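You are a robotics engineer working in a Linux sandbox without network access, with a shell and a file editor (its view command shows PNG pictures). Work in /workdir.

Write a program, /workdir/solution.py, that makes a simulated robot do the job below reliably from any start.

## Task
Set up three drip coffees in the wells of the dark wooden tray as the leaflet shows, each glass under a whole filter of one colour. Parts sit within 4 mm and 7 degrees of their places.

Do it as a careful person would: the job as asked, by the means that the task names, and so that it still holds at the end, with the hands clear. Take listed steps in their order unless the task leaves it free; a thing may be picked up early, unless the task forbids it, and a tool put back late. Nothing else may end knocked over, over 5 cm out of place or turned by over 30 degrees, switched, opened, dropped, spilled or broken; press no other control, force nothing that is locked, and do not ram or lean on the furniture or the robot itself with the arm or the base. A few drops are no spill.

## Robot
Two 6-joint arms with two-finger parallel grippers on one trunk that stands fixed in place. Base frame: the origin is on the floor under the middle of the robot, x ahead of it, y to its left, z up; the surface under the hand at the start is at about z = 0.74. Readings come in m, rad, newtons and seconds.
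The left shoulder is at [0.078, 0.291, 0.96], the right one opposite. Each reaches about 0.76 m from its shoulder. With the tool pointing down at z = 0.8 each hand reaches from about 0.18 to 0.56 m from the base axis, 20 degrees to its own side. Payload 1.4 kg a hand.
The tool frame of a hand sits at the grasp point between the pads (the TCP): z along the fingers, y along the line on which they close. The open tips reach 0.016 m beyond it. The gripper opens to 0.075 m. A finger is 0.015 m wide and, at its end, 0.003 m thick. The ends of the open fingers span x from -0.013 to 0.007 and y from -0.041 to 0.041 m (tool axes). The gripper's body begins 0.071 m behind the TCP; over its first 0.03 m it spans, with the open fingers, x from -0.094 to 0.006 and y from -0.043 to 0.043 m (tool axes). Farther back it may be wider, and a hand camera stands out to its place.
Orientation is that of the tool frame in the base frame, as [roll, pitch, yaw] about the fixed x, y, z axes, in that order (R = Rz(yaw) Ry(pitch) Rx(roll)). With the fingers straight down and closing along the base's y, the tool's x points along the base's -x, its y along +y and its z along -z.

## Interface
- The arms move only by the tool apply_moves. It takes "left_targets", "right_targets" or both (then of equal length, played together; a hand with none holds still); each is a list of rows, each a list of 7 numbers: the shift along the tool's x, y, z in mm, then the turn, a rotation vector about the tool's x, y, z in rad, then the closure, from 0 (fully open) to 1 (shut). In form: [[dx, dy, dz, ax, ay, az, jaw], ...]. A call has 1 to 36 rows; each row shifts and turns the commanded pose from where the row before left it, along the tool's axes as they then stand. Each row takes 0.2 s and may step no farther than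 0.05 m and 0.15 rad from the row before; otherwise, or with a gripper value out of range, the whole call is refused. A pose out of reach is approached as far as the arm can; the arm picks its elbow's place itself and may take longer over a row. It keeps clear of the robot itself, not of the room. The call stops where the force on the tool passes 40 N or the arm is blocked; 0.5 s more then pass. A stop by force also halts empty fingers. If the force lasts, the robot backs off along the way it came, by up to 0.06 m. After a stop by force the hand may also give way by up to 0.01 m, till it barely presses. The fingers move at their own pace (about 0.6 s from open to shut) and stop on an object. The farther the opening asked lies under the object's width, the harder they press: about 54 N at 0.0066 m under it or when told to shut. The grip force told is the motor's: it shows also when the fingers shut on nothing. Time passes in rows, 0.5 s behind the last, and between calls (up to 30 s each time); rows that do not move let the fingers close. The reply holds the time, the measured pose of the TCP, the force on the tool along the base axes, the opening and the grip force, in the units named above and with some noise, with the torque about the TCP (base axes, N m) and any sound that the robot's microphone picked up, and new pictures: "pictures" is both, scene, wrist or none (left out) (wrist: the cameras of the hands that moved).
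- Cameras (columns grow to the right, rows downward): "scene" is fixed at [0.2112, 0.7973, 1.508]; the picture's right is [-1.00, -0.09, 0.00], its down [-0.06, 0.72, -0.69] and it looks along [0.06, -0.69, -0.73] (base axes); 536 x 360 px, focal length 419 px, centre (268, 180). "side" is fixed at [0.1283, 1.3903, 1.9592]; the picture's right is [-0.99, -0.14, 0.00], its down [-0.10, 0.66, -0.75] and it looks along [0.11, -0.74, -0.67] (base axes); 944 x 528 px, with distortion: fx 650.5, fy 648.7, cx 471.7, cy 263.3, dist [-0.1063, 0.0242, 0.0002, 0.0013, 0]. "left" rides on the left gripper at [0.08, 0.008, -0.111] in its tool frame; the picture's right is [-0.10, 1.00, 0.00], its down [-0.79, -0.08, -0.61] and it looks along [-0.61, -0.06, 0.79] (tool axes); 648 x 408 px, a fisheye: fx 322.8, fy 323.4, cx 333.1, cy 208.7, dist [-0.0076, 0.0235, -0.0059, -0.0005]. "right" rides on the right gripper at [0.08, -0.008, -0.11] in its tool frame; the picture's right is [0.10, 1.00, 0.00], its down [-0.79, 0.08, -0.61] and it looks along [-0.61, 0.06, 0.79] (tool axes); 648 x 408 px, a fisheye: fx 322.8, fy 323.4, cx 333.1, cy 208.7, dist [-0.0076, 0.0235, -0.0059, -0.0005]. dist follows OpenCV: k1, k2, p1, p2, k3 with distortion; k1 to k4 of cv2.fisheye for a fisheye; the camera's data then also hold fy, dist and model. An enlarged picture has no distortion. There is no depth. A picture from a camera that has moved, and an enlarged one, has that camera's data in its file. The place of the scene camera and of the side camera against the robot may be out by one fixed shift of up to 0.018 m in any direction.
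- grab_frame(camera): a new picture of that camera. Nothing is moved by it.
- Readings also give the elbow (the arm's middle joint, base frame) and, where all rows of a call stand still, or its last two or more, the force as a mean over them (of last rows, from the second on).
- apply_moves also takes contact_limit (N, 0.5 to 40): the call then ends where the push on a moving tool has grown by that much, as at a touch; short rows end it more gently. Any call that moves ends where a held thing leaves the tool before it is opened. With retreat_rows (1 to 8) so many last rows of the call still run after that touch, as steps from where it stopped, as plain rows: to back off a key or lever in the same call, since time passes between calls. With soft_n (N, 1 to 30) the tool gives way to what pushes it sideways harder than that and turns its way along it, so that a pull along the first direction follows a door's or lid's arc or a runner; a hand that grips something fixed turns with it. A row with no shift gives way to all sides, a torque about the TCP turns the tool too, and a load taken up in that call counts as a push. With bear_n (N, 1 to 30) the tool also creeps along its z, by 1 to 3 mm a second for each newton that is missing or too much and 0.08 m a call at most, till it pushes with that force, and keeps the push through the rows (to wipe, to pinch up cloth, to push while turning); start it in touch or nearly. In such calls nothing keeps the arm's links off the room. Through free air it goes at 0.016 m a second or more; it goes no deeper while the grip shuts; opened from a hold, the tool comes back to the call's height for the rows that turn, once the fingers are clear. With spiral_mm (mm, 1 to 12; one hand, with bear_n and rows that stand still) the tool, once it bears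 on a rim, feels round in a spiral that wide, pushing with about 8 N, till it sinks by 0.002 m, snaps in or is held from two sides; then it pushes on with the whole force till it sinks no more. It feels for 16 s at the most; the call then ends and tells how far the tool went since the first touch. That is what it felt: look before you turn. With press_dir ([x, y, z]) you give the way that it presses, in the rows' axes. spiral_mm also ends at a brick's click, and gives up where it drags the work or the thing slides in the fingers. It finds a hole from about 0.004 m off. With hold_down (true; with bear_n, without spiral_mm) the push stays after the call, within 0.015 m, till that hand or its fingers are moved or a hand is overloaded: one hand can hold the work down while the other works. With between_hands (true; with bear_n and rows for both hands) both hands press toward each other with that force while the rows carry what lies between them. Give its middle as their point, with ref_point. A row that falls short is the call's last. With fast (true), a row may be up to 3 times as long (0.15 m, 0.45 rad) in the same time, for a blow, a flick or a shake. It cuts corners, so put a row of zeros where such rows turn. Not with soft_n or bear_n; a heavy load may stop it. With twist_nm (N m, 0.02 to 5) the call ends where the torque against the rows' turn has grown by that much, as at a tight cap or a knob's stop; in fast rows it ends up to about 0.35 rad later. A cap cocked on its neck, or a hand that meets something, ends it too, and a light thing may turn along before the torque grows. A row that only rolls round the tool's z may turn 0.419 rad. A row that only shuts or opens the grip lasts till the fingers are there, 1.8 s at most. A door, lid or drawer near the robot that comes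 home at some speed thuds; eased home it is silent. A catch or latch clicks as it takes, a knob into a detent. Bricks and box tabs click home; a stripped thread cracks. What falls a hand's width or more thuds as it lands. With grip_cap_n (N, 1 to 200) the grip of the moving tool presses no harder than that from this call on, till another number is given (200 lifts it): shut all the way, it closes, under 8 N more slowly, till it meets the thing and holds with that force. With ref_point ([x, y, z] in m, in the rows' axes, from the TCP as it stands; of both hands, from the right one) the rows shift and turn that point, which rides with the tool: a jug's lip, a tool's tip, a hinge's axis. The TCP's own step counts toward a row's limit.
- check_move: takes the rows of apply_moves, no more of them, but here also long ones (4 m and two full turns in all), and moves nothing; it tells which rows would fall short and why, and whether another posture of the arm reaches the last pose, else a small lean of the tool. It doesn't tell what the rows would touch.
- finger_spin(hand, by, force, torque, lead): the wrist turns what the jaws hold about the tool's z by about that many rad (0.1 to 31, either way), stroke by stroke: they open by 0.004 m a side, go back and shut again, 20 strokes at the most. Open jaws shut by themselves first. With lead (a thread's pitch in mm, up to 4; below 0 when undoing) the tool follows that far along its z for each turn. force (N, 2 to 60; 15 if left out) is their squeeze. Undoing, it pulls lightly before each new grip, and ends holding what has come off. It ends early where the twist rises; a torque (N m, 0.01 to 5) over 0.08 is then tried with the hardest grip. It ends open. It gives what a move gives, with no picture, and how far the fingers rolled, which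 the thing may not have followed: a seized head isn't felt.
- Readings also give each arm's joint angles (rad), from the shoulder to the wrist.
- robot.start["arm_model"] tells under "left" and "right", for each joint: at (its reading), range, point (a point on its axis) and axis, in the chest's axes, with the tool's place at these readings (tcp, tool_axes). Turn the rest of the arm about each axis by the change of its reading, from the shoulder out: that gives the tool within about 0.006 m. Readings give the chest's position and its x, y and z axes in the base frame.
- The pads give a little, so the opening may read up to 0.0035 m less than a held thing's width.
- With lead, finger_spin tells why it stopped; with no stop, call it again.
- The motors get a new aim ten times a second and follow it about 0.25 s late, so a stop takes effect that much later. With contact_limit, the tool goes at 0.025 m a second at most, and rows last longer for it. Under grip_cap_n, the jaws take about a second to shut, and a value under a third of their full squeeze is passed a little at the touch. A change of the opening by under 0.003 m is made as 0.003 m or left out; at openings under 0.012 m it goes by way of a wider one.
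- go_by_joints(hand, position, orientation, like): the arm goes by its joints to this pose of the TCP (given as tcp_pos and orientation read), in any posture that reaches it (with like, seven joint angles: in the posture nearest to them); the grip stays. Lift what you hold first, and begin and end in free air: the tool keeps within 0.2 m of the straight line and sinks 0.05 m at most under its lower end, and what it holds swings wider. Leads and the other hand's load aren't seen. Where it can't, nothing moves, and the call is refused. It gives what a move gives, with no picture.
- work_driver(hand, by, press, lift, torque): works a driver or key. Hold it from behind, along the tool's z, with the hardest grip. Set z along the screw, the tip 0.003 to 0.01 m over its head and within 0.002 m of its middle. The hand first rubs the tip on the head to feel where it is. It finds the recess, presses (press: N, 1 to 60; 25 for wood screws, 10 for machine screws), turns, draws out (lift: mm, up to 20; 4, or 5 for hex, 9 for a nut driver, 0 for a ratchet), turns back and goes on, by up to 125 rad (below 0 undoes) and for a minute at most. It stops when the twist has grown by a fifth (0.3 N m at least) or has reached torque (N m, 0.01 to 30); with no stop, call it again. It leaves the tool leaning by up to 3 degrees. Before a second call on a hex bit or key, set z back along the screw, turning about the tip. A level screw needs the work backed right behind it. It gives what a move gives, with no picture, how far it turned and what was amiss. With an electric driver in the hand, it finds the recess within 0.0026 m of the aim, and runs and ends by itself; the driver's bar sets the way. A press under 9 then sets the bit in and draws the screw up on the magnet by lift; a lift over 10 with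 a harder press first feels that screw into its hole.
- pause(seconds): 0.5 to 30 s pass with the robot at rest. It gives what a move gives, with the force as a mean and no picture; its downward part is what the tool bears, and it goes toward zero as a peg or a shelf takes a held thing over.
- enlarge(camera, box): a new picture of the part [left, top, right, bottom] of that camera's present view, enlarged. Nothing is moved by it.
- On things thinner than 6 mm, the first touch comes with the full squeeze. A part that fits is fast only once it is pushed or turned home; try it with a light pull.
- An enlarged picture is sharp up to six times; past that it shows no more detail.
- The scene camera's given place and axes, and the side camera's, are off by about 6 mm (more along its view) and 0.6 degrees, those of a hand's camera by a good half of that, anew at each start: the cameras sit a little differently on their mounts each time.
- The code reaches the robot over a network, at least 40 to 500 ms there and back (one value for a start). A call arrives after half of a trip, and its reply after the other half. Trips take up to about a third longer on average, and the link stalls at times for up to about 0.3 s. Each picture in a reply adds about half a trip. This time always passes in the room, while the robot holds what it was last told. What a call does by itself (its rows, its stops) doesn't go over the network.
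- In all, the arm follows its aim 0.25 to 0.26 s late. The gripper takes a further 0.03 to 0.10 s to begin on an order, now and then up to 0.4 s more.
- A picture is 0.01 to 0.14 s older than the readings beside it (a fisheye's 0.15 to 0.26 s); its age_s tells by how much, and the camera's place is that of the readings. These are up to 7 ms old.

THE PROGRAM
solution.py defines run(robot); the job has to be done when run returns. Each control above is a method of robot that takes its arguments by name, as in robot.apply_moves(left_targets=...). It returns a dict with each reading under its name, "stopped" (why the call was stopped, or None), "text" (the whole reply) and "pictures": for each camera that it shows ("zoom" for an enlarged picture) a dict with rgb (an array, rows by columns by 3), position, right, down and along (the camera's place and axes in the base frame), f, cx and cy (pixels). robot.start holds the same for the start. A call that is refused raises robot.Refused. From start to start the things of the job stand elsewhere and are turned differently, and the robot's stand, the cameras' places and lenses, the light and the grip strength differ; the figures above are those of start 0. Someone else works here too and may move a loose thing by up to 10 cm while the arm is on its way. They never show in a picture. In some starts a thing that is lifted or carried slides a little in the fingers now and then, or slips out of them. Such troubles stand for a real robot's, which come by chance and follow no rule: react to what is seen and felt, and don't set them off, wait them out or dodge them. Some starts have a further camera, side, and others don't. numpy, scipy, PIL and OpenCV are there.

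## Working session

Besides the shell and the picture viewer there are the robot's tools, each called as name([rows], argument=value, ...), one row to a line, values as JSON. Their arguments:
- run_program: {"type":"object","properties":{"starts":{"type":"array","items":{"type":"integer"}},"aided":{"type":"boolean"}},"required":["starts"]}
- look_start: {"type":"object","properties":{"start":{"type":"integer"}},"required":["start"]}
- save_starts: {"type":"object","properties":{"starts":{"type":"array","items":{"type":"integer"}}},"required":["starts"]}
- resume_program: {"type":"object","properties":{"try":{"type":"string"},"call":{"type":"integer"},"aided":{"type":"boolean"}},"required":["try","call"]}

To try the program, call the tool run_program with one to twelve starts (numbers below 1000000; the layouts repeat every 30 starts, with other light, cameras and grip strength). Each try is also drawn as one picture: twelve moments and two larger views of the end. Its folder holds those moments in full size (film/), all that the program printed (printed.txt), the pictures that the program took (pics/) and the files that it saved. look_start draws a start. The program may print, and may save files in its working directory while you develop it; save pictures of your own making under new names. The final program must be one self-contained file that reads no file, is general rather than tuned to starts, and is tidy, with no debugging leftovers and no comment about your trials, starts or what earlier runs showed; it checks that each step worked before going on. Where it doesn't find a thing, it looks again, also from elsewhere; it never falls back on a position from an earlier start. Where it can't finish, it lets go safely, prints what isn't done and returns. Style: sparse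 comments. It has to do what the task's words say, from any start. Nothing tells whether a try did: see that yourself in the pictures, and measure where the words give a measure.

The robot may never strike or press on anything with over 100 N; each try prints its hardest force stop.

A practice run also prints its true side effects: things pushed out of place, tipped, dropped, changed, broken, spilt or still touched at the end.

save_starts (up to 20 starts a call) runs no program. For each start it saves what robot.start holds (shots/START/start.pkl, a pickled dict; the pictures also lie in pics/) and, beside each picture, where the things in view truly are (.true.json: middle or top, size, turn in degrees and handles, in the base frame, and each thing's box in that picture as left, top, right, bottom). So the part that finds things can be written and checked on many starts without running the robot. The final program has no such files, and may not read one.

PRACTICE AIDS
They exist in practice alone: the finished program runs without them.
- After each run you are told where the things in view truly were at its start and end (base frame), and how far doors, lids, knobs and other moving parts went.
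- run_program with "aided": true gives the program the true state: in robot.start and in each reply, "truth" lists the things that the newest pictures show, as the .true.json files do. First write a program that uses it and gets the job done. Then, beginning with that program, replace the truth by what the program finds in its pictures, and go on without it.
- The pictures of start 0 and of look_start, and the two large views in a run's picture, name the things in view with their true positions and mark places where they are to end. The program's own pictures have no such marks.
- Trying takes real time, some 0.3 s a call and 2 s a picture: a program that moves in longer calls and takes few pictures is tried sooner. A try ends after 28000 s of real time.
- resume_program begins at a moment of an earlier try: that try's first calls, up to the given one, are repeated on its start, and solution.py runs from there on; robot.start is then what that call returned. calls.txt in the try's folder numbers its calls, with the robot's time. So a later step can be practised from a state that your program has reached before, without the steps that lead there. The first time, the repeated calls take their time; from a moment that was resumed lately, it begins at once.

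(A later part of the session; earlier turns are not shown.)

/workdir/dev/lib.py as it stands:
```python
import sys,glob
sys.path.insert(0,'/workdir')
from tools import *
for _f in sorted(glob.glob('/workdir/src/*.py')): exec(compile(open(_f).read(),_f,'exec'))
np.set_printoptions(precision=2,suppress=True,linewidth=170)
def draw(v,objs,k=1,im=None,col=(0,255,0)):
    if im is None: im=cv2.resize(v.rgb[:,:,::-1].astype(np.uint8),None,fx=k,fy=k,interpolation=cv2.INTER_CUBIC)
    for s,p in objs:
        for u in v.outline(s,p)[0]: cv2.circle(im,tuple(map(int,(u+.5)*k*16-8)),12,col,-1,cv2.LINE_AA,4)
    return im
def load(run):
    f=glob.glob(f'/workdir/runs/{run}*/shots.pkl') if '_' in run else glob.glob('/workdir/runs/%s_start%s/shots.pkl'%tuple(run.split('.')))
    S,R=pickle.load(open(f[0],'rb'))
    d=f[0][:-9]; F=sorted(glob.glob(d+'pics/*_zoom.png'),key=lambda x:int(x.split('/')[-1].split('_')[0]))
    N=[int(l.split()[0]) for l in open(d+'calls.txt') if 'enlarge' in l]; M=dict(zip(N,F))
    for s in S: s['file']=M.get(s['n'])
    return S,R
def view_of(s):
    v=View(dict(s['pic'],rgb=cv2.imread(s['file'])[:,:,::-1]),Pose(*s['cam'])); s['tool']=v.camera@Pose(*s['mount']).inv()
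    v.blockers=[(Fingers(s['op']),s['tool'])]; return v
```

```bash
cd /workdir && cat build.sh && cp solution.py /tmp/solution_dev.py && ./build.sh && cmp solution.py /tmp/solution_047.py && echo same_as_047; wc -l solution.py; ls runs | tail -20; ls dev
```

```text
#!/bin/sh
cd /workdir; cat src/*.py > solution.py
[ "$1" = dev ] && cat dev/harness.py >> solution.py
[ -n "$2" ] && cat dev/$2.py >> solution.py
python3 -c "import ast;ast.parse(open('solution.py').read())" && wc -l solution.py
1771 solution.py
same_as_047
1771 solution.py
041_start28
042_start28
043_start28
044_start28
045_start112
046_start51
047_start1250
047_start1251
047_start1252
047_start1253
047_start1254
047_start1255
047_start1256
047_start1257
047_start1258
047_start1259
048_start1251
048_start1255
048_start1256
048_start1257
ba0.pkl
ba0.py
ba1.py
ba2.pkl
ba2.py
ba3.py
beam.py
beam2.py
bias.py
bias2.py
bias3.py
bias4.py
bias5.py
bird.py
brief.sh
cal1.pkl
cal1.py
cal2.py
cal3.py
chk.py
chk2.py
chk3.py
close.py
col.py
crops.py
desc.py
ed.py
edgecal.py
edgefit.py
endoff.py
feat.pkl
feat.py
feat2.py
feat3.py
fin0.py
fin1.py
fing.pkl
gauge.pkl
gauge.py
harness.py
kin0.py
lib.py
lying.py
m_tmp.py
moved.py
nud.py
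nud2.py
prof.py
recal.py
rows.py
show.py
stair.py
t1.py
t_det.py
t_plan.py
t_reach.py
t_scan.py
t_survey.out
t_survey.py
t_top.py
t_tray.py
t_why.py
vis0.py
world_of.py
x_check.py
x_check2.py
x_desc.py
x_drag.py
x_push.py
x_reach.py
x_resume.py
x_short.py
x_stair.py
x_topple.py
```

```bash
cd /workdir && cat dev/x_push.py && cat src/g_job.py
```

```text
# ---- practice only: the truth after each step of a descent
def a_nudge2(r,n,arm,point,goal):
    k=arm.load and arm.load.kind; p=arm.tool.out(point)
    if k in('press','lid','chamber') and p[2]>.8:
        T=arm.robot.grab_frame(camera=arm.name).get('truth') or []
        g=lambda kind:min([np.array(t['centre']) for t in T if t['name'].split()[-1]==kind]+[np.full(3,9.)],key=lambda c:flat(c-p))
        ROWS[-1]=ROWS[-1]+(g('plate'),g('chamber'),g(k))
wrap(Arm,'nudge',after=a_nudge2)


# ---------------------------------------------------------------- the job

SURVEY = [(0.9, 0.36, 0.1), (0.35, 0.26, -0.25), (0.0, 0.36, 0.1), (0.25, 0.45, 0.45), (-0.45, 0.45, 0.45),
          (-0.9, 0.37, 0.1), (-0.7, 0.27, -0.25)]  # outward swing, radius and tilt
GRIP_DOUBTS = [(0.0015, 0.03), (0.004, 0.12), (0.008, 0.3)]  # in place and turn


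class Job:
    TRIES, PLACINGS = 10, 8

    def __init__(self, robot):
        self.belief = Belief()
        self.arms = [Arm(robot, name, self.belief) for name in ("left", "right")]
        self.world, self.planner = World(self.belief), None
        self.move, self.placings = None, 0
        self.upset, self.unchecked = False, []

    # -- getting about

    @staticmethod
    def perch(arm, swing, radius, tilt):
        heading = arm.side * swing
        return Pose(np.r_[arm.chain.base[:2] + radius * rot(UP * heading)[:2, 0], 1.0], tool_rot(heading, tilt))

    @staticmethod
    def within_reach(arm, tool):
        out = arm.chain.outward(tool.p)
        for _ in range(6):
            tool = Pose(tool.p - out * max(SPARE - arm.solve(tool.p, tool.R)[1], 0), tool.R)
        return tool

    @staticmethod
    def off_robot(arm, tool, points, most):
        """Shifts a pose away from the robot's own body, if need be, and by this much at most."""
        away = unit(arm.chain.outward(tool.p) + [1, 0, 0])
        shifts = np.outer(np.linspace(0, min(most, 0.16), 25), away)
        room = np.minimum(berth(arm, arm.solve(tool.p + shifts, tool.R)[0]) + 0.012,
                          Stand.distance(tool.out(points) + shifts[:, None]).min(1))
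        return Pose(tool.p + shifts[np.minimum(room, 0.028).argmax()], tool.R)

    def route(self, arm, start, goal, height):
        """Up, across at this height, and down."""
        turns = [rot(-UP * arm.chain.swing(end.p)) @ end.R for end in (start, goal)]
        turn = rotvec(turns[1] @ turns[0].T)
        path = [start.raised(z - start.p[2]) for z in np.arange(start.p[2] + 0.02, height, 0.02)]
        count = int(max(flat(goal.p - start.p) / 0.025, np.linalg.norm(turn) / 0.1)) + 1
        for share in np.linspace(0, 1, count + 1):
            p = np.r_[(start.p + share * (goal.p - start.p))[:2], height]
            path.append(Pose(p, rot(UP * arm.chain.swing(p)) @ rot(share * turn) @ turns[0]))
        path += [goal.raised(z - goal.p[2]) for z in np.arange(goal.p[2], height, 0.02)[::-1]]
        return [self.within_reach(arm, tool) for tool in path]

    def glide(self, arm, goal):
        """Goes to a pose in free air, no higher than it takes to clear all things."""
        start = arm.tool
        points = np.vstack(hand_points(arm.opening))
        if arm.load:
            points = np.vstack([points, arm.grip.out(arm.load.shape.cage())])
        posts = self.planner.posts() if self.planner else np.array([[0.4, 0, 1, TABLE + 0.15]])
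        lowest = max(start.p[2], goal.p[2])
        for height in lowest + np.arange(0, max(1.03 - lowest, 0.01), 0.015):
            path = self.route(arm, start, goal, height)
            leeway = np.array([min(np.linalg.norm(tool.p - end.p) for end in (start, goal)) for tool in path])
            path = [self.off_robot(arm, tool, points, 0.7 * most) for tool, most in zip(path, leeway)]
            room = clearance(np.array([tool.out(points) for tool in path]), posts)
            if (room > np.minimum(0.024, 0.5 * leeway - 0.01)).all():
                break
        arm.follow(path)
        if arm.adrift:
            arm.anchor()

    def park(self, arm):
        if not arm.parked:
            self.glide(arm, self.perch(arm, *SURVEY[0]))
            arm.parked = True

    def travel(self, arm, goal):
        self.park(self.arms[arm is self.arms[0]])
        self.glide(arm, goal)

    def rise(self, arm, height, step=0.015):
        arm.straight(self.within_reach(arm, arm.tool.raised(height)), step)

    def lower(self, arm, goal, point, height, leeway):
        """Brings a point of the tool frame to this height over its goal, sinking only while it is in line."""
        target, level, stuck = goal.out(point), None, 0
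        for _ in range(70):
            tool = arm.tool
            off = tool.out(point) - target
            left = off[2] - height
            in_line = flat(off) < leeway(off[2]) * (1 + 0.1 * stuck)
            if in_line and left < (0.0008 if stuck < 4 else 0.0025):
                return True
            stuck = stuck + 1 if level is not None and off[2] > level - 0.0005 else 0
            if stuck == 0:
                level = off[2]
            if stuck > 12:
                return False
            sink = min(left, 0.002 + 0.25 * left, 0.0045) if in_line or left < 0 else 0.0
            turn = rotvec(goal.R @ tool.R.T)
            R = rot(turn * np.clip(np.linalg.norm(turn) / 0.03, 0.3, 1)) @ tool.R
            arm.nudge(point, Pose(target + UP * (off[2] - sink), R))
        return False

    # -- finding things

    def look_from(self, arm, goal):
        """Takes the camera to this pose, or as near to it as the arm gets."""
        try:
            self.travel(arm, goal)
        except Trouble:
            arm.anchor()

    def survey(self):
        shots = []
        for arm in self.arms:
            self.park(arm)
        for arm in self.arms:
            calibrated = False
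            for stop in SURVEY:
                self.look_from(arm, self.perch(arm, *stop))
                calibrated = calibrated or arm.calibrate()
                shots.append(arm.shoot())
            if not calibrated:
                raise Trouble(f"the {arm.name} camera does not make out its fingers")
        self.world.take_stock(shots)
        self.hunt(self.world.unsure())
        if not self.world.tray.standing:
            raise Trouble("the tray is not to be found")
        self.planner = Planner(self.world, self.arms)

    def go_over(self, spot, turn=0.0, arm=None):
        """Takes an arm, or the handier one, to where its camera has a spot in plain view."""
        arm = arm or min(self.arms, key=lambda arm: flat(spot - arm.chain.base) + 0.05 * arm.parked)
        tilt = np.interp(flat(spot - arm.chain.base), [0.15, 0.4, 0.7], [-0.3, 0.1, 0.5])
        heading = arm.chain.swing(spot) + turn
        back = rot(UP * heading)[:, 0] * (0.02 + (1.04 - spot[2]) * tilt)
        goal = Pose(np.r_[(spot - back)[:2], 0.97], tool_rot(heading, tilt))
        self.look_from(arm, self.off_robot(arm, goal, np.zeros((1, 3)), 0.16))
        return arm

    def hunt(self, parts):
        """Looks for these things, first about where they were and then all over the table."""
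        spots = [part.pose.p if part.standing else part.last_seen for part in parts]
        spots = [np.r_[spot[:2], TABLE] for spot in spots if spot is not None]
        grid = [np.array([x, y, TABLE]) for y in np.linspace(0.5, -0.5, 5) for x in (0.27, 0.48, 0.68)]
        if spots:
            grid.sort(key=lambda p: flat(p - spots[0]))
        for spot, turn in [(spot, turn) for turn in (0.0, 0.7, -0.7) for spot in spots] + [(p, 0.0) for p in grid]:
            if all(part.sure for part in parts):
                return
            shot = self.go_over(spot, turn).shoot()
            view, _ = self.world.digest(shot, search=True)
            for part in parts:
                if part.kind == "glass" and part.last_seen is not None and not part.sighted:
                    self.world.search_toppled(view, shot, part)
            for part, more in ((part, more) for part in parts for more in (-0.3, 0.4, 0.0)):
                if part.sighted and not part.sure:
                    self.world.digest(self.go_over(part.pose.p, turn + more).shoot(), search=True)
        for part in parts:
            part.standing = part.sighted

    def close_look(self, arm, part, pose, skip=None):
        """Takes in a near picture of what the hand holds and of a part's place."""
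        around = arm.tool.into(pose.out(part.shape.cage(0.018, 0.02)))
        shot = arm.shoot(np.vstack([around, arm.grip.out(part.shape.cage(0.008))]) if arm.load else around)
        if arm.load:
            self.check_grip(shot)
        return (shot, *self.world.digest(shot, skip=skip))

    def take_out(self, part):
        if part.slot is not None:
            self.planner.stacks[part.slot].remove(part)
        part.standing, part.slot, part.last_seen = False, None, part.pose.p

    def inspect(self, arm, part):
        """Looks whether the top part of a coffee sits in its place; if not, it no longer counts as set."""
        seat = self.planner.seat(part.slot, part.kind)
        for turn in (None, 0.5, -0.5):
            if arm is None or turn:
                arm = self.go_over(seat, turn or 0.0)
            shot, view, _ = self.close_look(arm, part, upright(seat), skip=part)
            fits = [self.world.track(view, shot, part, slack) for slack in ((0.0015, 0.03), (0.005, 0.15))]
            if not any(fits):
                continue
            fit = max(filter(None, fits), key=lambda fit: fit.quality + 0.04 * (fit is fits[0]))
            off, sight = fit.pose.p - seat, unit(seat - view.camera.p)
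            if lean(fit.pose.R[:, 2]) < 0.06 and np.linalg.norm(off - 0.6 * sight * (off @ sight)) < 0.0035:
                if part.kind != "press":
                    self.world.absorb(view, shot, part, fit)
                return True
            if turn and fit.quality > 0.5:
                self.take_out(part)
                part.lay(fit)
                return False
        self.take_out(part)
        return False

    # -- handling

    def check_grip(self, shot):
        """Measures how the part sits in the fingers."""
        arm = shot.arm
        if arm.empty:
            raise Trouble(f"the {arm.load} has left the fingers")
        view = View(shot.picture, None)
        self.world.aim_view(view, shot, arm.load, (arm.tool @ arm.grip).p)
        held, best = arm.tool @ arm.grip, None
        slid = [held.raised(-slide) for slide in (0.008, 0.016, -0.008)]
        swung = [arm.tool @ Pose(np.zeros(3), rot([0, turn, 0])) @ arm.grip
                 for turn in (-0.3, 0.3, -0.6, 0.6, -0.9, 0.9) if arm.load.toppled]
        guesses = [(held, doubt) for doubt in GRIP_DOUBTS] + [(pose, GRIP_DOUBTS[1]) for pose in slid + swung]
        for guess, doubt in guesses:
            if guess is not held and best and best.quality > 0.55:
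                break
            fit = view.fit(arm.load.shape, guess, spread_about(arm.tool.p - guess.p, *doubt))
            if fit and fit.share > 0.2 and fit.quality > (best.quality + 0.03 if best else 0.42):
                best = fit
        if best:
            arm.grip = arm.tool.inv() @ best.pose
        return best

    def pick(self, move):
        """Takes hold of the part, unless things are not where the plan has them."""
        arm, part, handling = move.arm, move.part, HANDLING[move.part.kind]

        def goal(height=0.0):
            tool = Pose(*grasp_at(part.kind, part.pose, move.pick, move.tilt))
            return self.within_reach(arm, tool.raised(height)) if height else tool

        top, above = post(part.kind, part.pose)[3] - tip_height(goal().p, goal().R), goal(0.025)
        blind = veiled(arm, part.kind, part.pose, above.p, above.R) > 0.3
        planned = {thing: thing.pose.p for thing in self.world.standing()}
        self.planner.tried.append((arm, part.pose.p, move.pick))
        arm.open_to(handling.opening)
        if blind:
            self.go_over(part.pose.p, arm=arm)
        else:
            self.travel(arm, goal(top + HOVER))
        part.loosen(0.002)
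        seen = self.world.digest(arm.shoot(), search=True)[1]
        if any(flat(thing.pose.p - p) > 0.012 for thing, p in planned.items()):
            return
        if blind:
            if part not in seen:
                self.take_out(part)
                return
            self.travel(arm, goal(top + HOVER))
        for height in (top + 0.015, top * 0.5 + 0.008):
            arm.straight(goal(height))
            part.loosen(0.001 * (not blind))
            if part not in self.close_look(arm, part, part.pose)[2] and not blind:
                self.take_out(part)
                self.rise(arm, top + HOVER - height)
                return
        if not self.lower(arm, goal(), np.zeros(3), 0.0, lambda height: 0.001 + 0.1 * max(height, 0)):
            raise Trouble(f"the fingers do not get down to the {part}")
        arm.open_to(0.0, grip_cap_n=35 if part.toppled else 20)
        self.take_out(part)
        if abs(arm.opening - handling.width) > 0.005:
            raise Trouble(f"the fingers have missed the {part}")
        arm.load, arm.grip = part, arm.tool.inv() @ part.pose
        arm.grip.p[1] -= arm.grip.out(UP * (handling.tips + handling.touch))[1]
        self.rise(arm, 0.02 + handling.depth * (part.pose.p[2] > TABLE + 0.05))
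        self.check_grip(arm.shoot(arm.grip.out(part.shape.cage(0.012))))

    def draw_in(self, move):
        arm, part = move.arm, move.part

        def goal():
            return Pose(part.pose.p + move.reach.p, move.reach.R)

        arm.open_to(0.0)
        self.travel(arm, goal().raised(HOVER))
        part.loosen(0.002)
        if part in self.world.digest(arm.shoot())[1]:
            arm.straight(goal().raised(0.015))
            if part in self.close_look(arm, part, part.pose)[2]:
                self.lower(arm, goal(), TIP, 0.002, lambda height: 0.002 + 0.1 * max(height, 0))
                back, pressed = -arm.chain.outward(part.pose.p), goal().raised(-0.009)
                arm.follow([Pose(pressed.p + back * way, pressed.R) for way in np.arange(0, DRAG, 0.004)], 0.005)
            self.rise(arm, 0.04)
            arm.anchor()
        part.put(arm.tool.out(TIP) * [1, 1, 0] + UP * TABLE, 0.02)
        self.take_out(part)

    def place(self, move):
        """Sets the held part into its coffee or onto the table; it keeps hold of one that does not go in."""
        arm, part, handling = move.arm, move.part, HANDLING[move.part.kind]
        bearer = None if move.slot is None else self.planner.bearer(move.slot, part.kind)
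        depth = handling.depth if bearer else 0.0

        def seat():
            return self.planner.seat(move.slot, part.kind) if bearer else move.spot

        def goal():
            R = tool_rot(move.place, move.tilt)
            R = levelled(R @ arm.grip.R[:, 2]) @ R
            return Pose(seat() - R @ arm.grip.p, R)

        def leeway(height):
            """Tight at the bearer's rim; below it the joints steer best if they keep on sinking."""
            if not bearer:
                return 0.003
            if height < depth - 0.002:
                return np.interp(height, [0.001, 0.004], [0.0015, 0.003])
            return 0.001 + 0.15 * max(height - depth - 0.002, 0)

        self.planner.tried.append((arm, seat(), move.place))
        self.travel(arm, goal().raised(depth + HOVER))
        if bearer:
            bearer.loosen(0.001)
        seen = self.close_look(arm, part, upright(seat()))[2]
        arm.straight(self.within_reach(arm, goal().raised(depth + 0.018)))
        seen += self.close_look(arm, part, upright(seat()))[2]
        if bearer and bearer not in seen:
            before = seat()
            if bearer not in self.world.digest(arm.shoot(), search=True)[1] or flat(seat() - before) > 0.008:
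                raise Trouble(f"the {bearer} is not seen where it was")
        self.lower(arm, goal(), arm.grip.p, depth + 0.006, leeway)
        self.close_look(arm, part, upright(seat()))
        self.lower(arm, goal(), arm.grip.p, 0.0, leeway)
        if bearer:
            self.world.jostle(self.planner.stacks[move.slot][1:3], 0.001)  # plate and chamber slide easily
        self.close_look(arm, part, upright(seat()))
        held = arm.tool @ arm.grip
        off = held.p - seat()
        down = off[2] < 0.003 and flat(off) < 0.0035 and lean(held.R[:, 2]) < 0.07 if bearer else off[2] < 0.008
        if not down and self.placings < self.PLACINGS:
            if not bearer:
                self.planner.shunned.append(move.spot)
            self.rise(arm, max(depth + 0.02 - off[2], 0.01), 0.008)
            return
        arm.open_to(handling.width + 0.013)
        arm.load = None
        part.put(seat(), 0.002)
        if bearer:
            part.slot = move.slot
            self.planner.stacks[move.slot].append(part)
        self.rise(arm, part.shape.height - handling.tips + 0.025, 0.008)
        if bearer:
            self.inspect(arm, part)

    def recover(self):
        """Gets the hands clear after trouble, and has the coffees looked over."""
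        self.upset, self.unchecked = False, [0, 1, 2]
        for arm in self.arms:
            if arm.load:
                arm.open_to(0.0)
                if arm.empty:
                    arm.load.last_seen, arm.load = arm.tool.p, None
            if not arm.parked:
                if not arm.load:
                    arm.open_to(max(arm.opening + 0.012, 0.036))
                with suppress(Trouble):
                    self.rise(arm, 0.035)
                arm.anchor()

    # -- the order of things

    def tasks(self):
        """The (part, slot) pairs of the lowest layer that is still to be done."""
        for level, kind in enumerate(KINDS):
            tasks = [(part, slot) for part in self.world.parts
                     if part.kind == kind and part.slot is None and part.tries < self.TRIES
                     for slot in self.planner.slots_for(part) if len(self.planner.stacks[slot]) == level]
            if tasks:
                return tasks
        return []

    def step(self):
        """Does the next thing that is due; False once there is none."""
        lost = [part for part in self.world.parts if not part.standing and part.tries < self.TRIES]
        if self.upset:
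            self.recover()
        elif self.move and self.move.arm.load:
            self.placings += 1
            hopeful = self.placings < (2 if self.move.slot is None else 4)
            self.place(self.move if hopeful else self.planner.set_down(self.move))
        elif self.unchecked:
            stack = self.planner.stacks[self.unchecked[-1]]
            if not stack or self.inspect(None, stack[-1]):
                self.unchecked.pop()
        elif lost:
            self.hunt(lost)
            for part in lost:
                part.tries += 0 if part.standing else 5
        elif self.tasks():
            tasks = self.tasks()
            self.move, self.placings = self.planner.choose(tasks), 0
            if self.move.part:
                self.move.part.tries += 1
                (self.draw_in if self.move.reach else self.pick)(self.move)
            else:
                self.move = None
                for part in {part for part, _ in tasks}:
                    part.tries += 4
                    self.take_out(part)
        elif self.move:
            self.move, self.unchecked = None, [0, 1, 2]
        else:
            return False
        return True

    def build(self):
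        for _ in range(200):
            try:
                if not self.step():
                    return
            except Trouble as trouble:
                print("Trouble:", trouble)
                self.upset = True

    def finish(self):
        for arm in self.arms:
            with suppress(Trouble):
                if arm.load:
                    self.placings = self.PLACINGS
                    self.place(self.planner.set_down(self.move))
                self.park(arm)
        undone = [str(part) for part in self.world.parts if part.slot is None]
        print("Not in place: " + ", ".join(undone) if undone else "The three coffees are set up.")


def run(robot):
    job = Job(robot)
    try:
        job.survey()
        job.build()
    except Exception as error:  # whatever it is, the hands still have to be emptied and cleared
        print("Stopped:", error)
    job.finish()
```

```bash
cd /workdir && cat dev/harness.py && cat dev/endoff.py && cat src/f_*.py
```

```text
# ---- dev harness (not part of the program)
import pickle, time, traceback
LOG=open('log.txt','w',buffering=1); SHOTS=[]; TR={}; ROWS=[]
np.set_printoptions(precision=1,suppress=True,linewidth=200,floatmode='fixed')
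def log(*a): _print('%4d %5.0f'%(Spy.n,Spy.t),*a,file=LOG)
class Spy:
    n=0; t=0; truth=[]
    def __init__(s,r): s.r=r; s.start=r.start; s.Refused=r.Refused
    def __getattr__(s,k):
        def f(**a):
            rep=getattr(s.r,k)(**a); Spy.n+=1; Spy.t=rep.get('time_s',Spy.t); Spy.last=rep
            if k=='enlarge': Spy.truth=rep.get('truth') or []
            if rep.get('stopped'): log('STOPPED',rep['stopped'])
            for l in rep['text'].split('\n'):
                if 'out of reach' in l: log('SHORT',l[:150])
                if 'sound' in l.lower() or 'hear' in l.lower(): log('SOUND',l)
            return rep
        return f
def true_of(part,p):
    c=[t for t in Spy.truth if t['name'].split()[-1]==part.kind and t['name'].split()[0] in('coffee',part.colour)]
    if not c: return None
    t=min(c,key=lambda t:flat(np.array(t['centre'])-p)); return np.array([*t['centre'][:2],t['foot_top_z'][0]]),t['tilt']
def wrap(cls,name,before=None,after=None):
    f=getattr(cls,name)
    def g(*a,**k):
        n=Spy.n
        if before: before(*a,**k)
        r=f(*a,**k)
        if after: g.calls=Spy.n-n; after(r,g.calls,*a,**k)
        return r
    setattr(cls,name,g)
def a_digest(r,n,W,shot,search=False,skip=None):
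    view,conf=r; arm=shot.arm
    SHOTS.append(dict(n=getattr(shot,'n',Spy.n),pic={k:v for k,v in shot.picture.items() if k!='rgb'},cam=(view.camera.p,view.camera.R),mount=(arm.mount.p,arm.mount.R),op=shot.opening,hand=arm.name,angles=shot.angles,search=search,
        parts=[(p.kind,p.colour,p.pose.p,p.pose.R,p in conf,p.slot) for p in W.standing()],load=arm.load and (arm.load.kind,arm.load.colour,arm.grip.p,arm.grip.R),truth=Spy.truth))
    log('  look',len(SHOTS)-1,arm.name[0],'f%d'%view.f,' '.join(p.colour[0]+p.kind[:2] for p in conf))
wrap(World,'digest',after=a_digest)
def a_track(r,n,W,view,shot,part,slack=None):
    if slack or np.linalg.norm(part.pose.p-view.camera.p)<.24 and Job.on: log('     fit',part.colour[0]+part.kind[:2],r and 'q%.2f s%.2f d%s lean%.1f'%(r.quality,r.share,(r.pose.p-part.pose.p)*1e3,np.degrees(lean(r.pose.R[:,2]))))
Job.on=False
wrap(World,'track',after=a_track)
def b_pick(J,m): Job.on=True; log('PICK',m.part,m.arm.name,'tilt %.1f cost %.1f'%(m.tilt,m.cost),'slot',m.slot,'spot',m.spot)
wrap(Job,'pick',before=b_pick,after=lambda r,n,J,m:log(' picked',bool(m.arm.load),'open %.1f'%(m.arm.opening*1e3)))
wrap(Job,'lower',after=lambda r,n,J,arm,goal,point,h,lee:log('  lower',r,n,'off',(arm.tool.out(point)-goal.out(point))*1e3,'turn',np.degrees(rotvec(arm.tool.R@goal.R.T)),'spare %.0f'%(1e3*arm.solve(goal.p,goal.R)[1]),'F',np.array(Spy.last.get(arm.name+'_wrist_force',0.))))
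def a_grip(r,n,J,shot):
    arm=shot.arm; w=arm.tool@arm.grip; log('     grip',r and 'q%.2f'%r.quality,arm.grip.p*1e3,'lean %.1f'%np.degrees(lean(w.R[:,2])),'axis',np.degrees(arm.grip.R[:2,2]))
wrap(Job,'check_grip',after=a_grip)
def a_place(r,n,J,m):
    t=true_of(m.part,m.part.pose.p); s=''
    if m.arm.load: return log(' KEPT HOLD')
    if t and m.slot is not None:
        b=J.planner.bearer(m.slot,m.part.kind)
        if b is not J.world.tray: u=true_of(b,b.pose.p); s='true rel %s est rel %s'%(u and (t[0]-u[0])*1e3,(m.part.pose.p-b.pose.p)*1e3)
    log(' placed',m.part,'truth',t and (t[0]*1e3,t[1]),s)
wrap(Job,'place',after=a_place)
wrap(Job,'inspect',after=lambda r,n,J,arm,p:(not r or n>2 and arm) and log(' INSPECT',p,r,n,'askew' if p.askew else ''))
wrap(Job,'hunt',before=lambda J,ps:ps and log('HUNT',*ps),after=lambda r,n,J,ps:ps and log(' hunted',n,*[(str(p),p.sure,p.pose.p*1e3) for p in ps]))
wrap(Job,'recover',before=lambda J:log('RECOVER'))
_print=print
def print(*a,**k):
    _print(*a,**k)
    if not k: log('PRINT',*a)
wrap(Arm,'shoot',after=lambda r,n,a,around=None:setattr(r,'n',Spy.n))
wrap(Arm,'calibrate',after=lambda r,n,a:log('calibrate',a.name,r,a.mount.p*1e3))
def a_survey(r,n,J):
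    for a in J.arms: e=J.belief.x[a.index]; log(a.name,'dq',np.degrees(e[:6]),'tool',e[6:9]*1e3,np.degrees(e[9:12]),'base',e[12:15]*1e3)
    log('unsure',*J.world.unsure())
wrap(Job,'survey',after=a_survey)
def verdict(robot):
    T=robot.grab_frame(camera='scene').get('truth') or []
    tray=[t for t in T if 'tray' in t['name']]
    if not tray: return 'no truth'
    a=np.radians(tray[0]['yaw'])%np.pi; bad=[]; worst=0
    for slot,c in enumerate(COLOURS):
        w=np.array(tray[0]['centre'][:2])+(1-slot)*.115*np.array([np.cos(a),np.sin(a)])
        for k,z in zip(KINDS,(.751,.823,.831,.853,.881)):
            c_=[t for t in T if t['name'].split()[-1]==k and t['name'].split()[0] in('coffee',c)]
            if not c_: bad.append(c+' '+k+' unseen'); continue
            t=min(c_,key=lambda t:flat(np.array(t['centre'][:2])-w)); d=flat(np.array(t['centre'][:2])-w); worst=max(worst,d)
            if d>.0039 or t['tilt']>3 or abs(t['foot_top_z'][0]-z)>.0025: bad.append('%s %s d%.0f t%d z%.3f'%(c,k,d*1e3,t['tilt'],t['foot_top_z'][0]))
    return 'VERDICT %s worst %.1f'%(bad[:4] or 'ok',worst*1e3)
_run=run
def run(robot):
    t=time.time()
    try: _run(Spy(robot))
    except Exception: log(traceback.format_exc()); print('CRASH',traceback.format_exc()[-400:])
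    print(verdict(robot))
    pickle.dump((SHOTS,ROWS),open('shots.pkl','wb')); print('calls',Spy.n,'sim',Spy.t,'real %.0f'%(time.time()-t))
def a_top(r,n,W,view,shot,part):
    if part.sighted:
        t=true_of(part,part.pose.p); log(' TOPPLED?',part,part.pose.out(part.shape.middle)*1e3,'az %.0f lean %.0f merit %.2f'%(np.degrees(azimuth(part.pose.R[:,2])),np.degrees(lean(part.pose.R[:,2])),part.merit),'true',t and (t[0][:2]*1e3,t[1]))
wrap(World,'search_toppled',after=a_top)
wrap(Job,'draw_in',before=lambda J,m:log('DRAW IN',m.part,m.arm.name,m.cost,m.reach.p*1e3,m.reach.R[2]))

def a_nudge(r,n,arm,point,goal):
    off=arm.tool.out(point)-goal.p; h=unit(np.cross(goal.R[:,1],UP))
    ROWS.append((Spy.n,arm.name,arm.load and arm.load.kind,arm.tool.out(point),goal.p,h,np.array(Spy.last.get(arm.name+'_wrist_force',0.))))
wrap(Arm,'nudge',after=a_nudge)
from lib import *
import collections
D=collections.defaultdict(list); N=collections.defaultdict(list)
Z=dict(glass=.751,plate=.823,chamber=.8306,press=.8526,lid=.8804)
for d in sorted(sum([glob.glob(f'/workdir/runs/{r}_*') for r in sys.argv[1:]],[])):
    S,R=pickle.load(open(d+'/shots.pkl','rb')); last={}
    for s in S:
        for t in s['truth']:
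            if 'tray' in t['name']: tray=t
    a=np.radians(tray['yaw']); W=[np.array(tray['centre'][:2])+k*.115*np.array([np.cos(a),np.sin(a)]) for k in(-1,0,1)]
    for s in S:
        for t in s['truth']:
            k=t['name'].split()[-1]
            for i,w in enumerate(W):
                if k in KINDS and flat(np.array(t['centre'][:2])-w)<.008: last[k,i]=(np.array(t['centre'][:2])-w)*1e3
    for (k,i),v in last.items(): D[k].append(v)
    for n,name,k,p,g,h,F in R:
        if k and -.004<p[2]-Z[k]<HANDLING[k].depth: N[k].append([(p-g)@h*1e3,(p-g)@np.cross(UP,h)*1e3])
for k in KINDS:
    a=np.array(D[k]); b=np.array(N[k]); print(k,len(a),a.mean(0),a.std(0),np.percentile(flat(a),[50,90,100]),'| nudges',len(b),b.std(0),np.percentile(flat(b),[50,90,99]))


# ---------------------------------------------------------------- where a hand fits

@dataclass
class Handling:
    """Heights are over the part's own foot."""
    opening: float  # to go over it
    width: float  # as read while it is held
    tips: float  # height of the fingertips
    touch: float  # where the pads bear, over the fingertips
    seat: float  # over the foot of what it rests on
    depth: float  # how far it sinks into that


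HANDLING = {kind: Handling(*np.array(sizes) * MM) for kind, sizes in {
    "glass": (75, 60.5, 57, 14, 11, 7),
    "plate": (75, 64, 10.5, 3.5, 72, 6),
    "chamber": (75, 57, 36, 13, 7.6, 8),
    "press": (36, 11, 21, 7, 22, 34),
    "lid": (38, 14, 15, 7, 49.8, 6)}.items()}
CORNERS = np.array([(6.5, 0, -20), (6.5, 0, 16), (-4.15, 0, 15.9), (-27, 0, -10)]) * MM
PAD = join(line(a, b, 0.1 * MM) for a, b in zip(CORNERS, CORNERS[1:]))[0]
TILTS = np.linspace(-0.9, 1.2, 22)
TURNS = np.linspace(-2.0, 2.0, 21)
TIP = np.array([1, 0, 16]) * MM
HOVER, DRAG = 0.035, 0.08
SPARE = 0.007  # nearer than this to its full stretch an arm cannot be steered


def tip_height(tcp, R):
    return tcp[..., 2] + (R[..., 2, :] @ CORNERS.T).min(-1)


def grasp_at(kind, pose, heading, tilt):
    """The tool's place and axes that put the part's axis through the middle of the pads."""
    handling, R = HANDLING[kind], tool_rot(heading, tilt)
    ahead, _, up = np.moveaxis(tool_rot(0.0, tilt) @ PAD.T, -2, 0)
    lowest = up.min(-1, keepdims=True)
    ahead = np.where(up < lowest + handling.touch, ahead, np.nan)
    middle = (np.nanmin(ahead, -1, keepdims=True) + np.nanmax(ahead, -1, keepdims=True)) / 2
    tcp, R = pose.out(UP * (handling.tips - lowest) - np.cross(R[..., 1], UP) * middle), pose.R @ R
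    return tcp + UP * np.maximum(TABLE + min(handling.tips, 0.022) - tip_height(tcp, R), 0)[..., None], R


def hand_points(opening):
    """Points on the fingers, and on the rest of the hand, in the tool frame."""
    gap = opening / 2 / MM
    fingers = [(x, side * y, z) for z, thick in ((16, 3), (2, 5.5), (-12, 8), (-30, 16)) for side in (1, -1)
               for x in (7, 0.45 * z - 6, 0.9 * z - 19) for y in (gap, gap + thick)]
    rest = [(x, side * y, -52) for x in (7, -25, -60, -94) for y in (gap, gap + 24) for side in (1, -1)]
    rest += [(x, y, z) for x in (7, -44, -94) for y in (-45, 0, 45) for z in (-71, -101)]
    rest += [(x, y, z) for x, z in ((40, -125), (72, -125), (86, -142), (102, -129), (89, -111)) for y in (-20, 0, 20)]
    rest += [(x, y, z) for x in (-9, -130) for y in (-32, 0, 32) for z in (-136, -170, -205, -240)]
    return np.array(fingers) * MM, np.array(rest) * MM


def clearance(points, posts):
    """The least distance of each set of points from the posts (x, y, radius, top) and the robot's stand."""
    aside = np.hypot(points[..., :1] - posts[:, 0], points[..., 1:2] - posts[:, 1]) - posts[:, 2]
    nearest = outside(aside, points[..., 2:] - posts[:, 3]).min(-1, initial=1.0)
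    return np.minimum(nearest, Stand.distance(points)).min(-1)


def berth(arm, angles):
    """How far the hand is, at each set of angles, from where the robot halts it to spare its own body."""
    tool = arm.chain.pose(angles)
    points = tool.p[:, None] + np.vstack(hand_points(Arm.WIDEST)) @ tool.R.transpose(0, 2, 1)
    shoulder = flat(points - arm.chain.base) - np.interp(points[..., 2], [0.98, 1.02], [0.066, 0.056])
    return np.minimum(Stand.distance(points), shoulder).min(1) - 0.002


def veiled(arm, kind, pose, tcp, R):
    """What share of a part the beam hides from the hand's camera at these tool poses."""
    rim = pose.out(ring(*np.array(MARKS[kind][0]) * MM, 12)[0])
    return Stand.hides(rim, (tcp + R @ arm.mount.p)[..., None, :]).mean(-1)


def hand_costs(arm, tcp, R, opening, posts, beside, rise, ease, wall):
    """How awkward these tool poses are for reach and room; the fingers only mind the posts `beside`."""
    cost = 0 * tcp[..., 0]
    for z, least, weight in ((rise, 0.0, 0.5), (0.0, SPARE, 2.0)):
        angles, spare = arm.solve(tcp + UP * z, R)
        free = (angles > arm.chain.low + 0.06).all(-1) & (angles < arm.chain.high - 0.06).all(-1)
        cost += np.where(free & (spare > least), weight * np.maximum(1 - spare / ease, 0) ** 2, np.inf)
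    ok = np.isfinite(cost)
    if not ok.any():
        return cost
    fingers, rest = (tcp[ok][:, None] + points @ R[ok].transpose(0, 2, 1) for points in hand_points(opening))
    room = np.min([clearance(fingers, beside), clearance(rest, posts), rest[..., 2].min(-1) - TABLE,
                   (wall + 0.25 * (rest[..., 2] - TABLE) - rest[..., 0]).min(-1), berth(arm, angles[ok])], axis=0)
    cost[ok] += np.where(room > 0.003, 4 * np.maximum(1 - room / 0.022, 0) ** 2, np.inf)
    return cost


@dataclass
class Move:
    cost: float
    part: Part = None
    arm: Arm = None
    tilt: float = 0.0
    pick: float = 0.0  # headings
    place: float = 0.0
    slot: int = None  # the coffee that it goes to, or else
    spot: np.ndarray = None  # a place on the table
    reach: Pose = None  # for a part that is only dragged nearer: the tool's axes, and its place from the part


class Planner:
    FAIR = 4.0

    def __init__(self, world, arms):
        self.world, self.arms = world, arms
        self.stacks = [[], [], []]
        self.tried = []  # (arm, place, heading): a second try had better come from another side
        self.shunned = []  # spots of the table where a part would not go down
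        footprints = [part.pose.out(ring(0.012, 0, 8)[0]) for part in world.standing()]
        self.ground = ConvexHull(np.vstack(footprints)[:, :2]).equations
        plates = np.array([part.pose.p for part in world.standing() if part.pose.p[2] > TABLE + RAIL - 0.002])
        along = unit(plates[plates[:, 0].argmax()] - plates[plates[:, 0].argmin()]) if len(plates) else None
        self.rail = [[*(p + along * step)[:2], 0.024, TABLE + RAIL]
                     for p in plates for step in np.linspace(-0.06, 0.06, 5)]

    def bearer(self, slot, kind):
        """What this part of a coffee rests on, once that is in place."""
        below = [self.world.tray] + self.stacks[slot]
        level = KINDS.index(kind) - (kind == "lid")
        return below[level] if level < len(below) else None

    def seat(self, slot, kind):
        """Where the foot of this part of a coffee belongs: on its bearer, and drawn toward the well's axis."""
        well = self.world.tray.pose.out(np.array([(1 - slot) * Tray.pitch, 0, 0]))
        bearer = self.bearer(slot, kind)
        if bearer is self.world.tray:
            base = well
        else:
            base = bearer.pose.p if bearer else self.seat(slot, KINDS[KINDS.index(kind) - 1 - (kind == "lid")])
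        return base + np.r_[np.clip(0.5 * (well - base)[:2], -0.0007, 0.0007), HANDLING[kind].seat]

    def posts(self, *without, built=0, loose=True):
        """All that stands about; `built` adds so many layers of the coffees ahead of time."""
        tray = self.world.tray.pose
        posts = [[*tray.out(np.array([x, y, 0]))[:2], 0.036, TABLE + Tray.height]
                 for x in np.linspace(-0.155, 0.155, 7) for y in (-0.028, 0.028)] + self.rail
        posts += [post(kind, upright(self.seat(slot, kind))) for slot in range(3) for kind in KINDS[:built]]
        posts += [post(part.kind, part.pose) for part in self.world.parts if part.standing and part not in without
                  and (part.slot is not None or loose and KINDS.index(part.kind) >= built - 1)]
        return np.array(posts)

    def wall(self, x, radius, bottom):
        """How far out the hand may go at table height: the leaflet may rise just behind a far part."""
        return x + radius + 0.025 if x > self.world.tray.pose.p[0] + 0.08 and bottom < TABLE + 0.01 else 1.0

    def costs(self, arm, kind, pose, posts, picking):
        """For each tilt, the least cost of holding a part at this pose, and the heading that has it."""
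        handling, p, axis = HANDLING[kind], pose.p, pose.R[:, 2]
        x, _, radius, _ = post(kind, pose)
        swing, bottom = arm.chain.swing(p), p[2] - SHAPES[kind].radius * flat(axis)
        fine = not picking and p[2] > TABLE + 0.005
        headings = swing + TURNS if lean(axis) < 0.2 else azimuth(axis) + np.linspace(0, 2 * np.pi, 36, endpoint=False)
        tcp, R = grasp_at(kind, pose, headings[None], TILTS[:, None])
        turn = azimuth(np.cross(R[..., 1], UP) @ rot(UP * swing))
        cost = np.where(np.abs(R[..., 2, 1]) < 0.21, 0.4 * turn ** 2 + 20 * R[..., 2, 1] ** 2, np.inf)
        cost += 1.5 * picking * veiled(arm, kind, pose, tcp + UP * 0.025, R)
        cost += hand_costs(arm, tcp, R, handling.opening if picking else min(handling.width + 0.013, Arm.WIDEST),
                           posts, posts[(flat(posts - np.r_[p, 0]) > 0.015) & (posts[:, 3] > bottom + 0.006)],
                           HOVER + handling.depth * (p[2] > TABLE + 0.05), 0.065 if fine else 0.035,
                           self.wall(x, radius, bottom))
        for other, place, heading in self.tried:
            if other is arm and flat(place - p) < 0.015 and abs(place[2] - p[2]) < 0.005:
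                cost += 1.5 * (np.cos(headings - heading) > 0.9)
        bias = (TILTS - 0.3) ** 2 * (10 if fine else 3 * axis[2])
        return cost.min(1) + np.where(fine & (np.abs(TILTS - 0.4) > 0.35), np.inf, bias), headings[cost.argmin(1)]

    def between(self, part, start, end, posts, **goal):
        best = Move(np.inf)
        for arm in self.arms:
            if max(flat(start.p - arm.chain.base), flat(end - arm.chain.base)) < 0.76:
                pick, picks = self.costs(arm, part.kind, start, posts, True)
                place, places = self.costs(arm, part.kind, upright(end), posts, False)
                k = np.argmin(pick + place)
                if pick[k] + place[k] < best.cost:
                    best = Move(pick[k] + place[k], part, arm, TILTS[k], picks[k], places[k], **goal)
        return best

    def direct(self, part, slot):
        return self.between(part, part.pose, self.seat(slot, part.kind), self.posts(part), slot=slot)

    def spots(self, radius, posts, near, count):
        """Free spots of the table, close to these points and apart from each other; and how cramped they are."""
        spots = np.mgrid[0.24:self.world.tray.pose.p[0] + 0.08:0.015, -0.55:0.55:0.015, TABLE:1].reshape(3, -1).T
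        spots = spots[(spots[:, :2] @ self.ground[:, :2].T + self.ground[:, 2] < 0).all(1)]
        room = clearance(spots[:, None] - UP, posts) - radius
        cramped = 4 * np.maximum(1 - room / 0.04, 0) ** 2
        free = np.all([room > 0.012] + [flat(spots - spot) > 0.08 for spot in self.shunned], axis=0)
        order, chosen = np.argsort(cramped + sum(flat(spots - p) for p in near)), []
        for k in order[free[order]]:
            if len(chosen) < count and all(flat(spots[k] - other) > 0.035 for other, _ in chosen):
                chosen.append((spots[k], cramped[k]))
        return chosen

    def aside(self, part, slot):
        """A move to a free spot of the table from where the part can reach its coffee when its turn comes."""
        now, later = self.posts(part), self.posts(part, built=KINDS.index(part.kind) + 1)
        start, seat, best = part.pose, self.seat(slot, part.kind), Move(np.inf)
        for spot, cramped in self.spots(part.shape.radius, self.posts(), (start.p, seat, seat), 40):
            move = self.between(part, start, spot, now, spot=spot)
            move.cost += cramped
            if move.cost < best.cost:
                move.cost += self.between(part, upright(spot), seat, later).cost
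                best = min(best, move, key=lambda move: move.cost)
        return best

    def set_down(self, move):
        """A free spot of the table for a part that is already in the hand."""
        posts, k, options = self.posts(), np.argmin(np.abs(TILTS - move.tilt)), [move]
        for spot, cramped in self.spots(move.part.shape.radius, posts, [move.arm.tool.p], 60):
            costs, headings = self.costs(move.arm, move.part.kind, upright(spot), posts, False)
            options.append(replace(move, cost=costs[k] + cramped, place=headings[k], slot=None, spot=spot))
        return min(options[1:] or options, key=lambda move: move.cost)

    def slots_for(self, part):
        if part.kind != "glass":
            return [COLOURS.index(part.colour)]
        return [slot for slot in range(3) if not self.stacks[slot]]

    def pick_cost(self, part, posts):
        return min(self.costs(arm, part.kind, part.pose, posts, True)[0].min() for arm in self.arms)

    def draw_in(self, part):
        """A move that hooks the shut fingers, laid on their side, over the knob of a part too far to be grasped."""
        arm = min(self.arms, key=lambda arm: flat(part.pose.p - arm.chain.base))
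        if part.kind not in ("press", "lid") or flat(part.pose.p - arm.chain.base) < 0.66:
            return Move(np.inf)
        heading, out, posts = arm.chain.swing(part.pose.p), arm.chain.outward(part.pose.p), self.posts(part)
        R = np.vstack([tool_rot(heading, np.linspace(0.8, 1.3, 21)) @ rot(UP * roll) for roll in (-1.57, 1.57)])
        offset = out * 0.011 + UP * part.shape.height - R @ TIP
        cost = 4 * flat(R[..., 2]) + sum(hand_costs(arm, part.pose.p + offset - out * way, R, 0.0, posts, posts, HOVER,
                                                    0.02, 1.0) for way in (0.0, DRAG))
        k = cost.argmin()
        return Move(cost[k], part, arm, reach=Pose(offset[k], R[k]))

    def movable(self, but):
        return [part for part in self.world.parts
                if part.standing and part.slot is None and part is not but and part.tries < 3]

    def make_room(self, part):
        """A move that takes away a neighbour which keeps the hands from a part."""
        for other in self.movable(part):
            if flat(other.pose.p - part.pose.p) < 0.2 and self.pick_cost(part, self.posts(part, other)) < np.inf:
                move = self.aside(other, self.slots_for(other)[0])
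                if move.part:
                    return move
        return Move(np.inf)

    def choose(self, tasks):
        """The next move for these (part, slot) pairs; it first saves any part that would be walled in."""
        move = min((self.direct(*task) for task in tasks), key=lambda move: move.cost)
        if move.cost > self.FAIR:
            relay = min((self.aside(*task) for task in tasks), key=lambda move: move.cost)
            if relay.cost + 1.5 < move.cost:
                return relay
        if move.part is None:
            stuck = [part for part, _ in tasks if self.pick_cost(part, self.posts(part)) == np.inf]
            helps = (way(part) for part in stuck for way in (self.make_room, self.draw_in))
            return next((move for move in helps if move.cost < np.inf), move)
        fixed = self.posts(loose=False)
        after = np.vstack([fixed, post(move.part.kind, upright(self.seat(move.slot, move.part.kind)))])
        for part in self.movable(move.part):
            cost = self.pick_cost(part, after)
            if cost > self.FAIR and cost > self.pick_cost(part, fixed) + 1.5:
                rescue = self.aside(part, self.slots_for(part)[0])
                if rescue.cost < cost + 2:
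                    return rescue
        return move
```

```bash
cd /workdir && ls src && cat src/a_head.py
```

```text
a_head.py
b_shapes.py
c_vision.py
d_arm.py
e_world.py
f_plan.py
g_job.py
"""Sets up three drip coffees: glasses into the tray's wells, then plates, chambers, presses and lids."""
from contextlib import suppress
from dataclasses import dataclass, replace
from functools import cached_property
from itertools import islice, permutations

import cv2
import numpy as np
from scipy.linalg import block_diag
from scipy.ndimage import maximum_filter
from scipy.spatial import ConvexHull
from scipy.spatial.transform import Rotation

MM = 0.001
UP = np.array([0.0, 0.0, 1.0])
TABLE = 0.74
KINDS = ("glass", "plate", "chamber", "press", "lid")
COLOURS = ("red", "gold", "blue")  # as in the leaflet, from the robot's left to its right


def unit(v):
    v = np.asarray(v, float)
    return v / np.maximum(np.linalg.norm(v, axis=-1, keepdims=True), 1e-12)


def rot(v):
    return Rotation.from_rotvec(v).as_matrix()


def rotvec(R):
    return Rotation.from_matrix(R).as_rotvec()


def spread(*sigmas):
    return np.diag(np.square(np.hstack(sigmas)))


def spread_about(pivot, shift, turn):
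    """The spread of a pose that shifts, and turns about a point so far from its origin."""
    lever = np.eye(6)
    lever[:3, 3:] = np.cross(np.eye(3), pivot)
    return lever @ spread(shift * np.ones(3), turn * np.ones(3)) @ lever.T


def flat(v):
    return np.linalg.norm(np.asarray(v)[..., :2], axis=-1)


def outside(*beyond):
    """The distance from a body, given how far a point lies beyond each of its faces."""
    return np.linalg.norm(np.maximum(beyond, 0), axis=0) + np.minimum(np.max(beyond, axis=0), 0)


def lean(axis):
    return np.arctan2(flat(axis), axis[2])


def levelled(axis):
    """The least turn that stands this axis upright."""
    return rot(unit(np.cross(axis, UP)) * lean(axis))


def azimuth(v):
    return np.arctan2(v[..., 1], v[..., 0])


def tool_rot(heading, tilt):
    """Fingers down and leaning toward the heading; they close along a level line."""
    c, s, ct, st = np.broadcast_arrays(np.cos(heading), np.sin(heading), np.cos(tilt), np.sin(tilt))
    rows = [[-ct * c, -s, st * c], [-ct * s, c, st * s], [-st, 0 * s, -ct]]
    return np.stack([np.stack(row, -1) for row in rows], -2)


@dataclass
class Pose:
    p: np.ndarray
    R: np.ndarray

    def __matmul__(self, other):
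        return Pose(self.p + self.R @ other.p, self.R @ other.R)

    def __sub__(self, other):
        return np.r_[self.p - other.p, rotvec(self.R @ other.R.T)]

    def inv(self):
        return Pose(-self.R.T @ self.p, self.R.T)

    def moved(self, step):
        return Pose(self.p + step[:3], rot(step[3:]) @ self.R)

    def raised(self, height):
        return Pose(self.p + UP * height, self.R)

    def out(self, points):
        return self.p + points @ self.R.T

    def into(self, points):
        return (points - self.p) @ self.R


def upright(p, yaw=0.0):
    return Pose(np.array(p, float), rot(UP * yaw))
```

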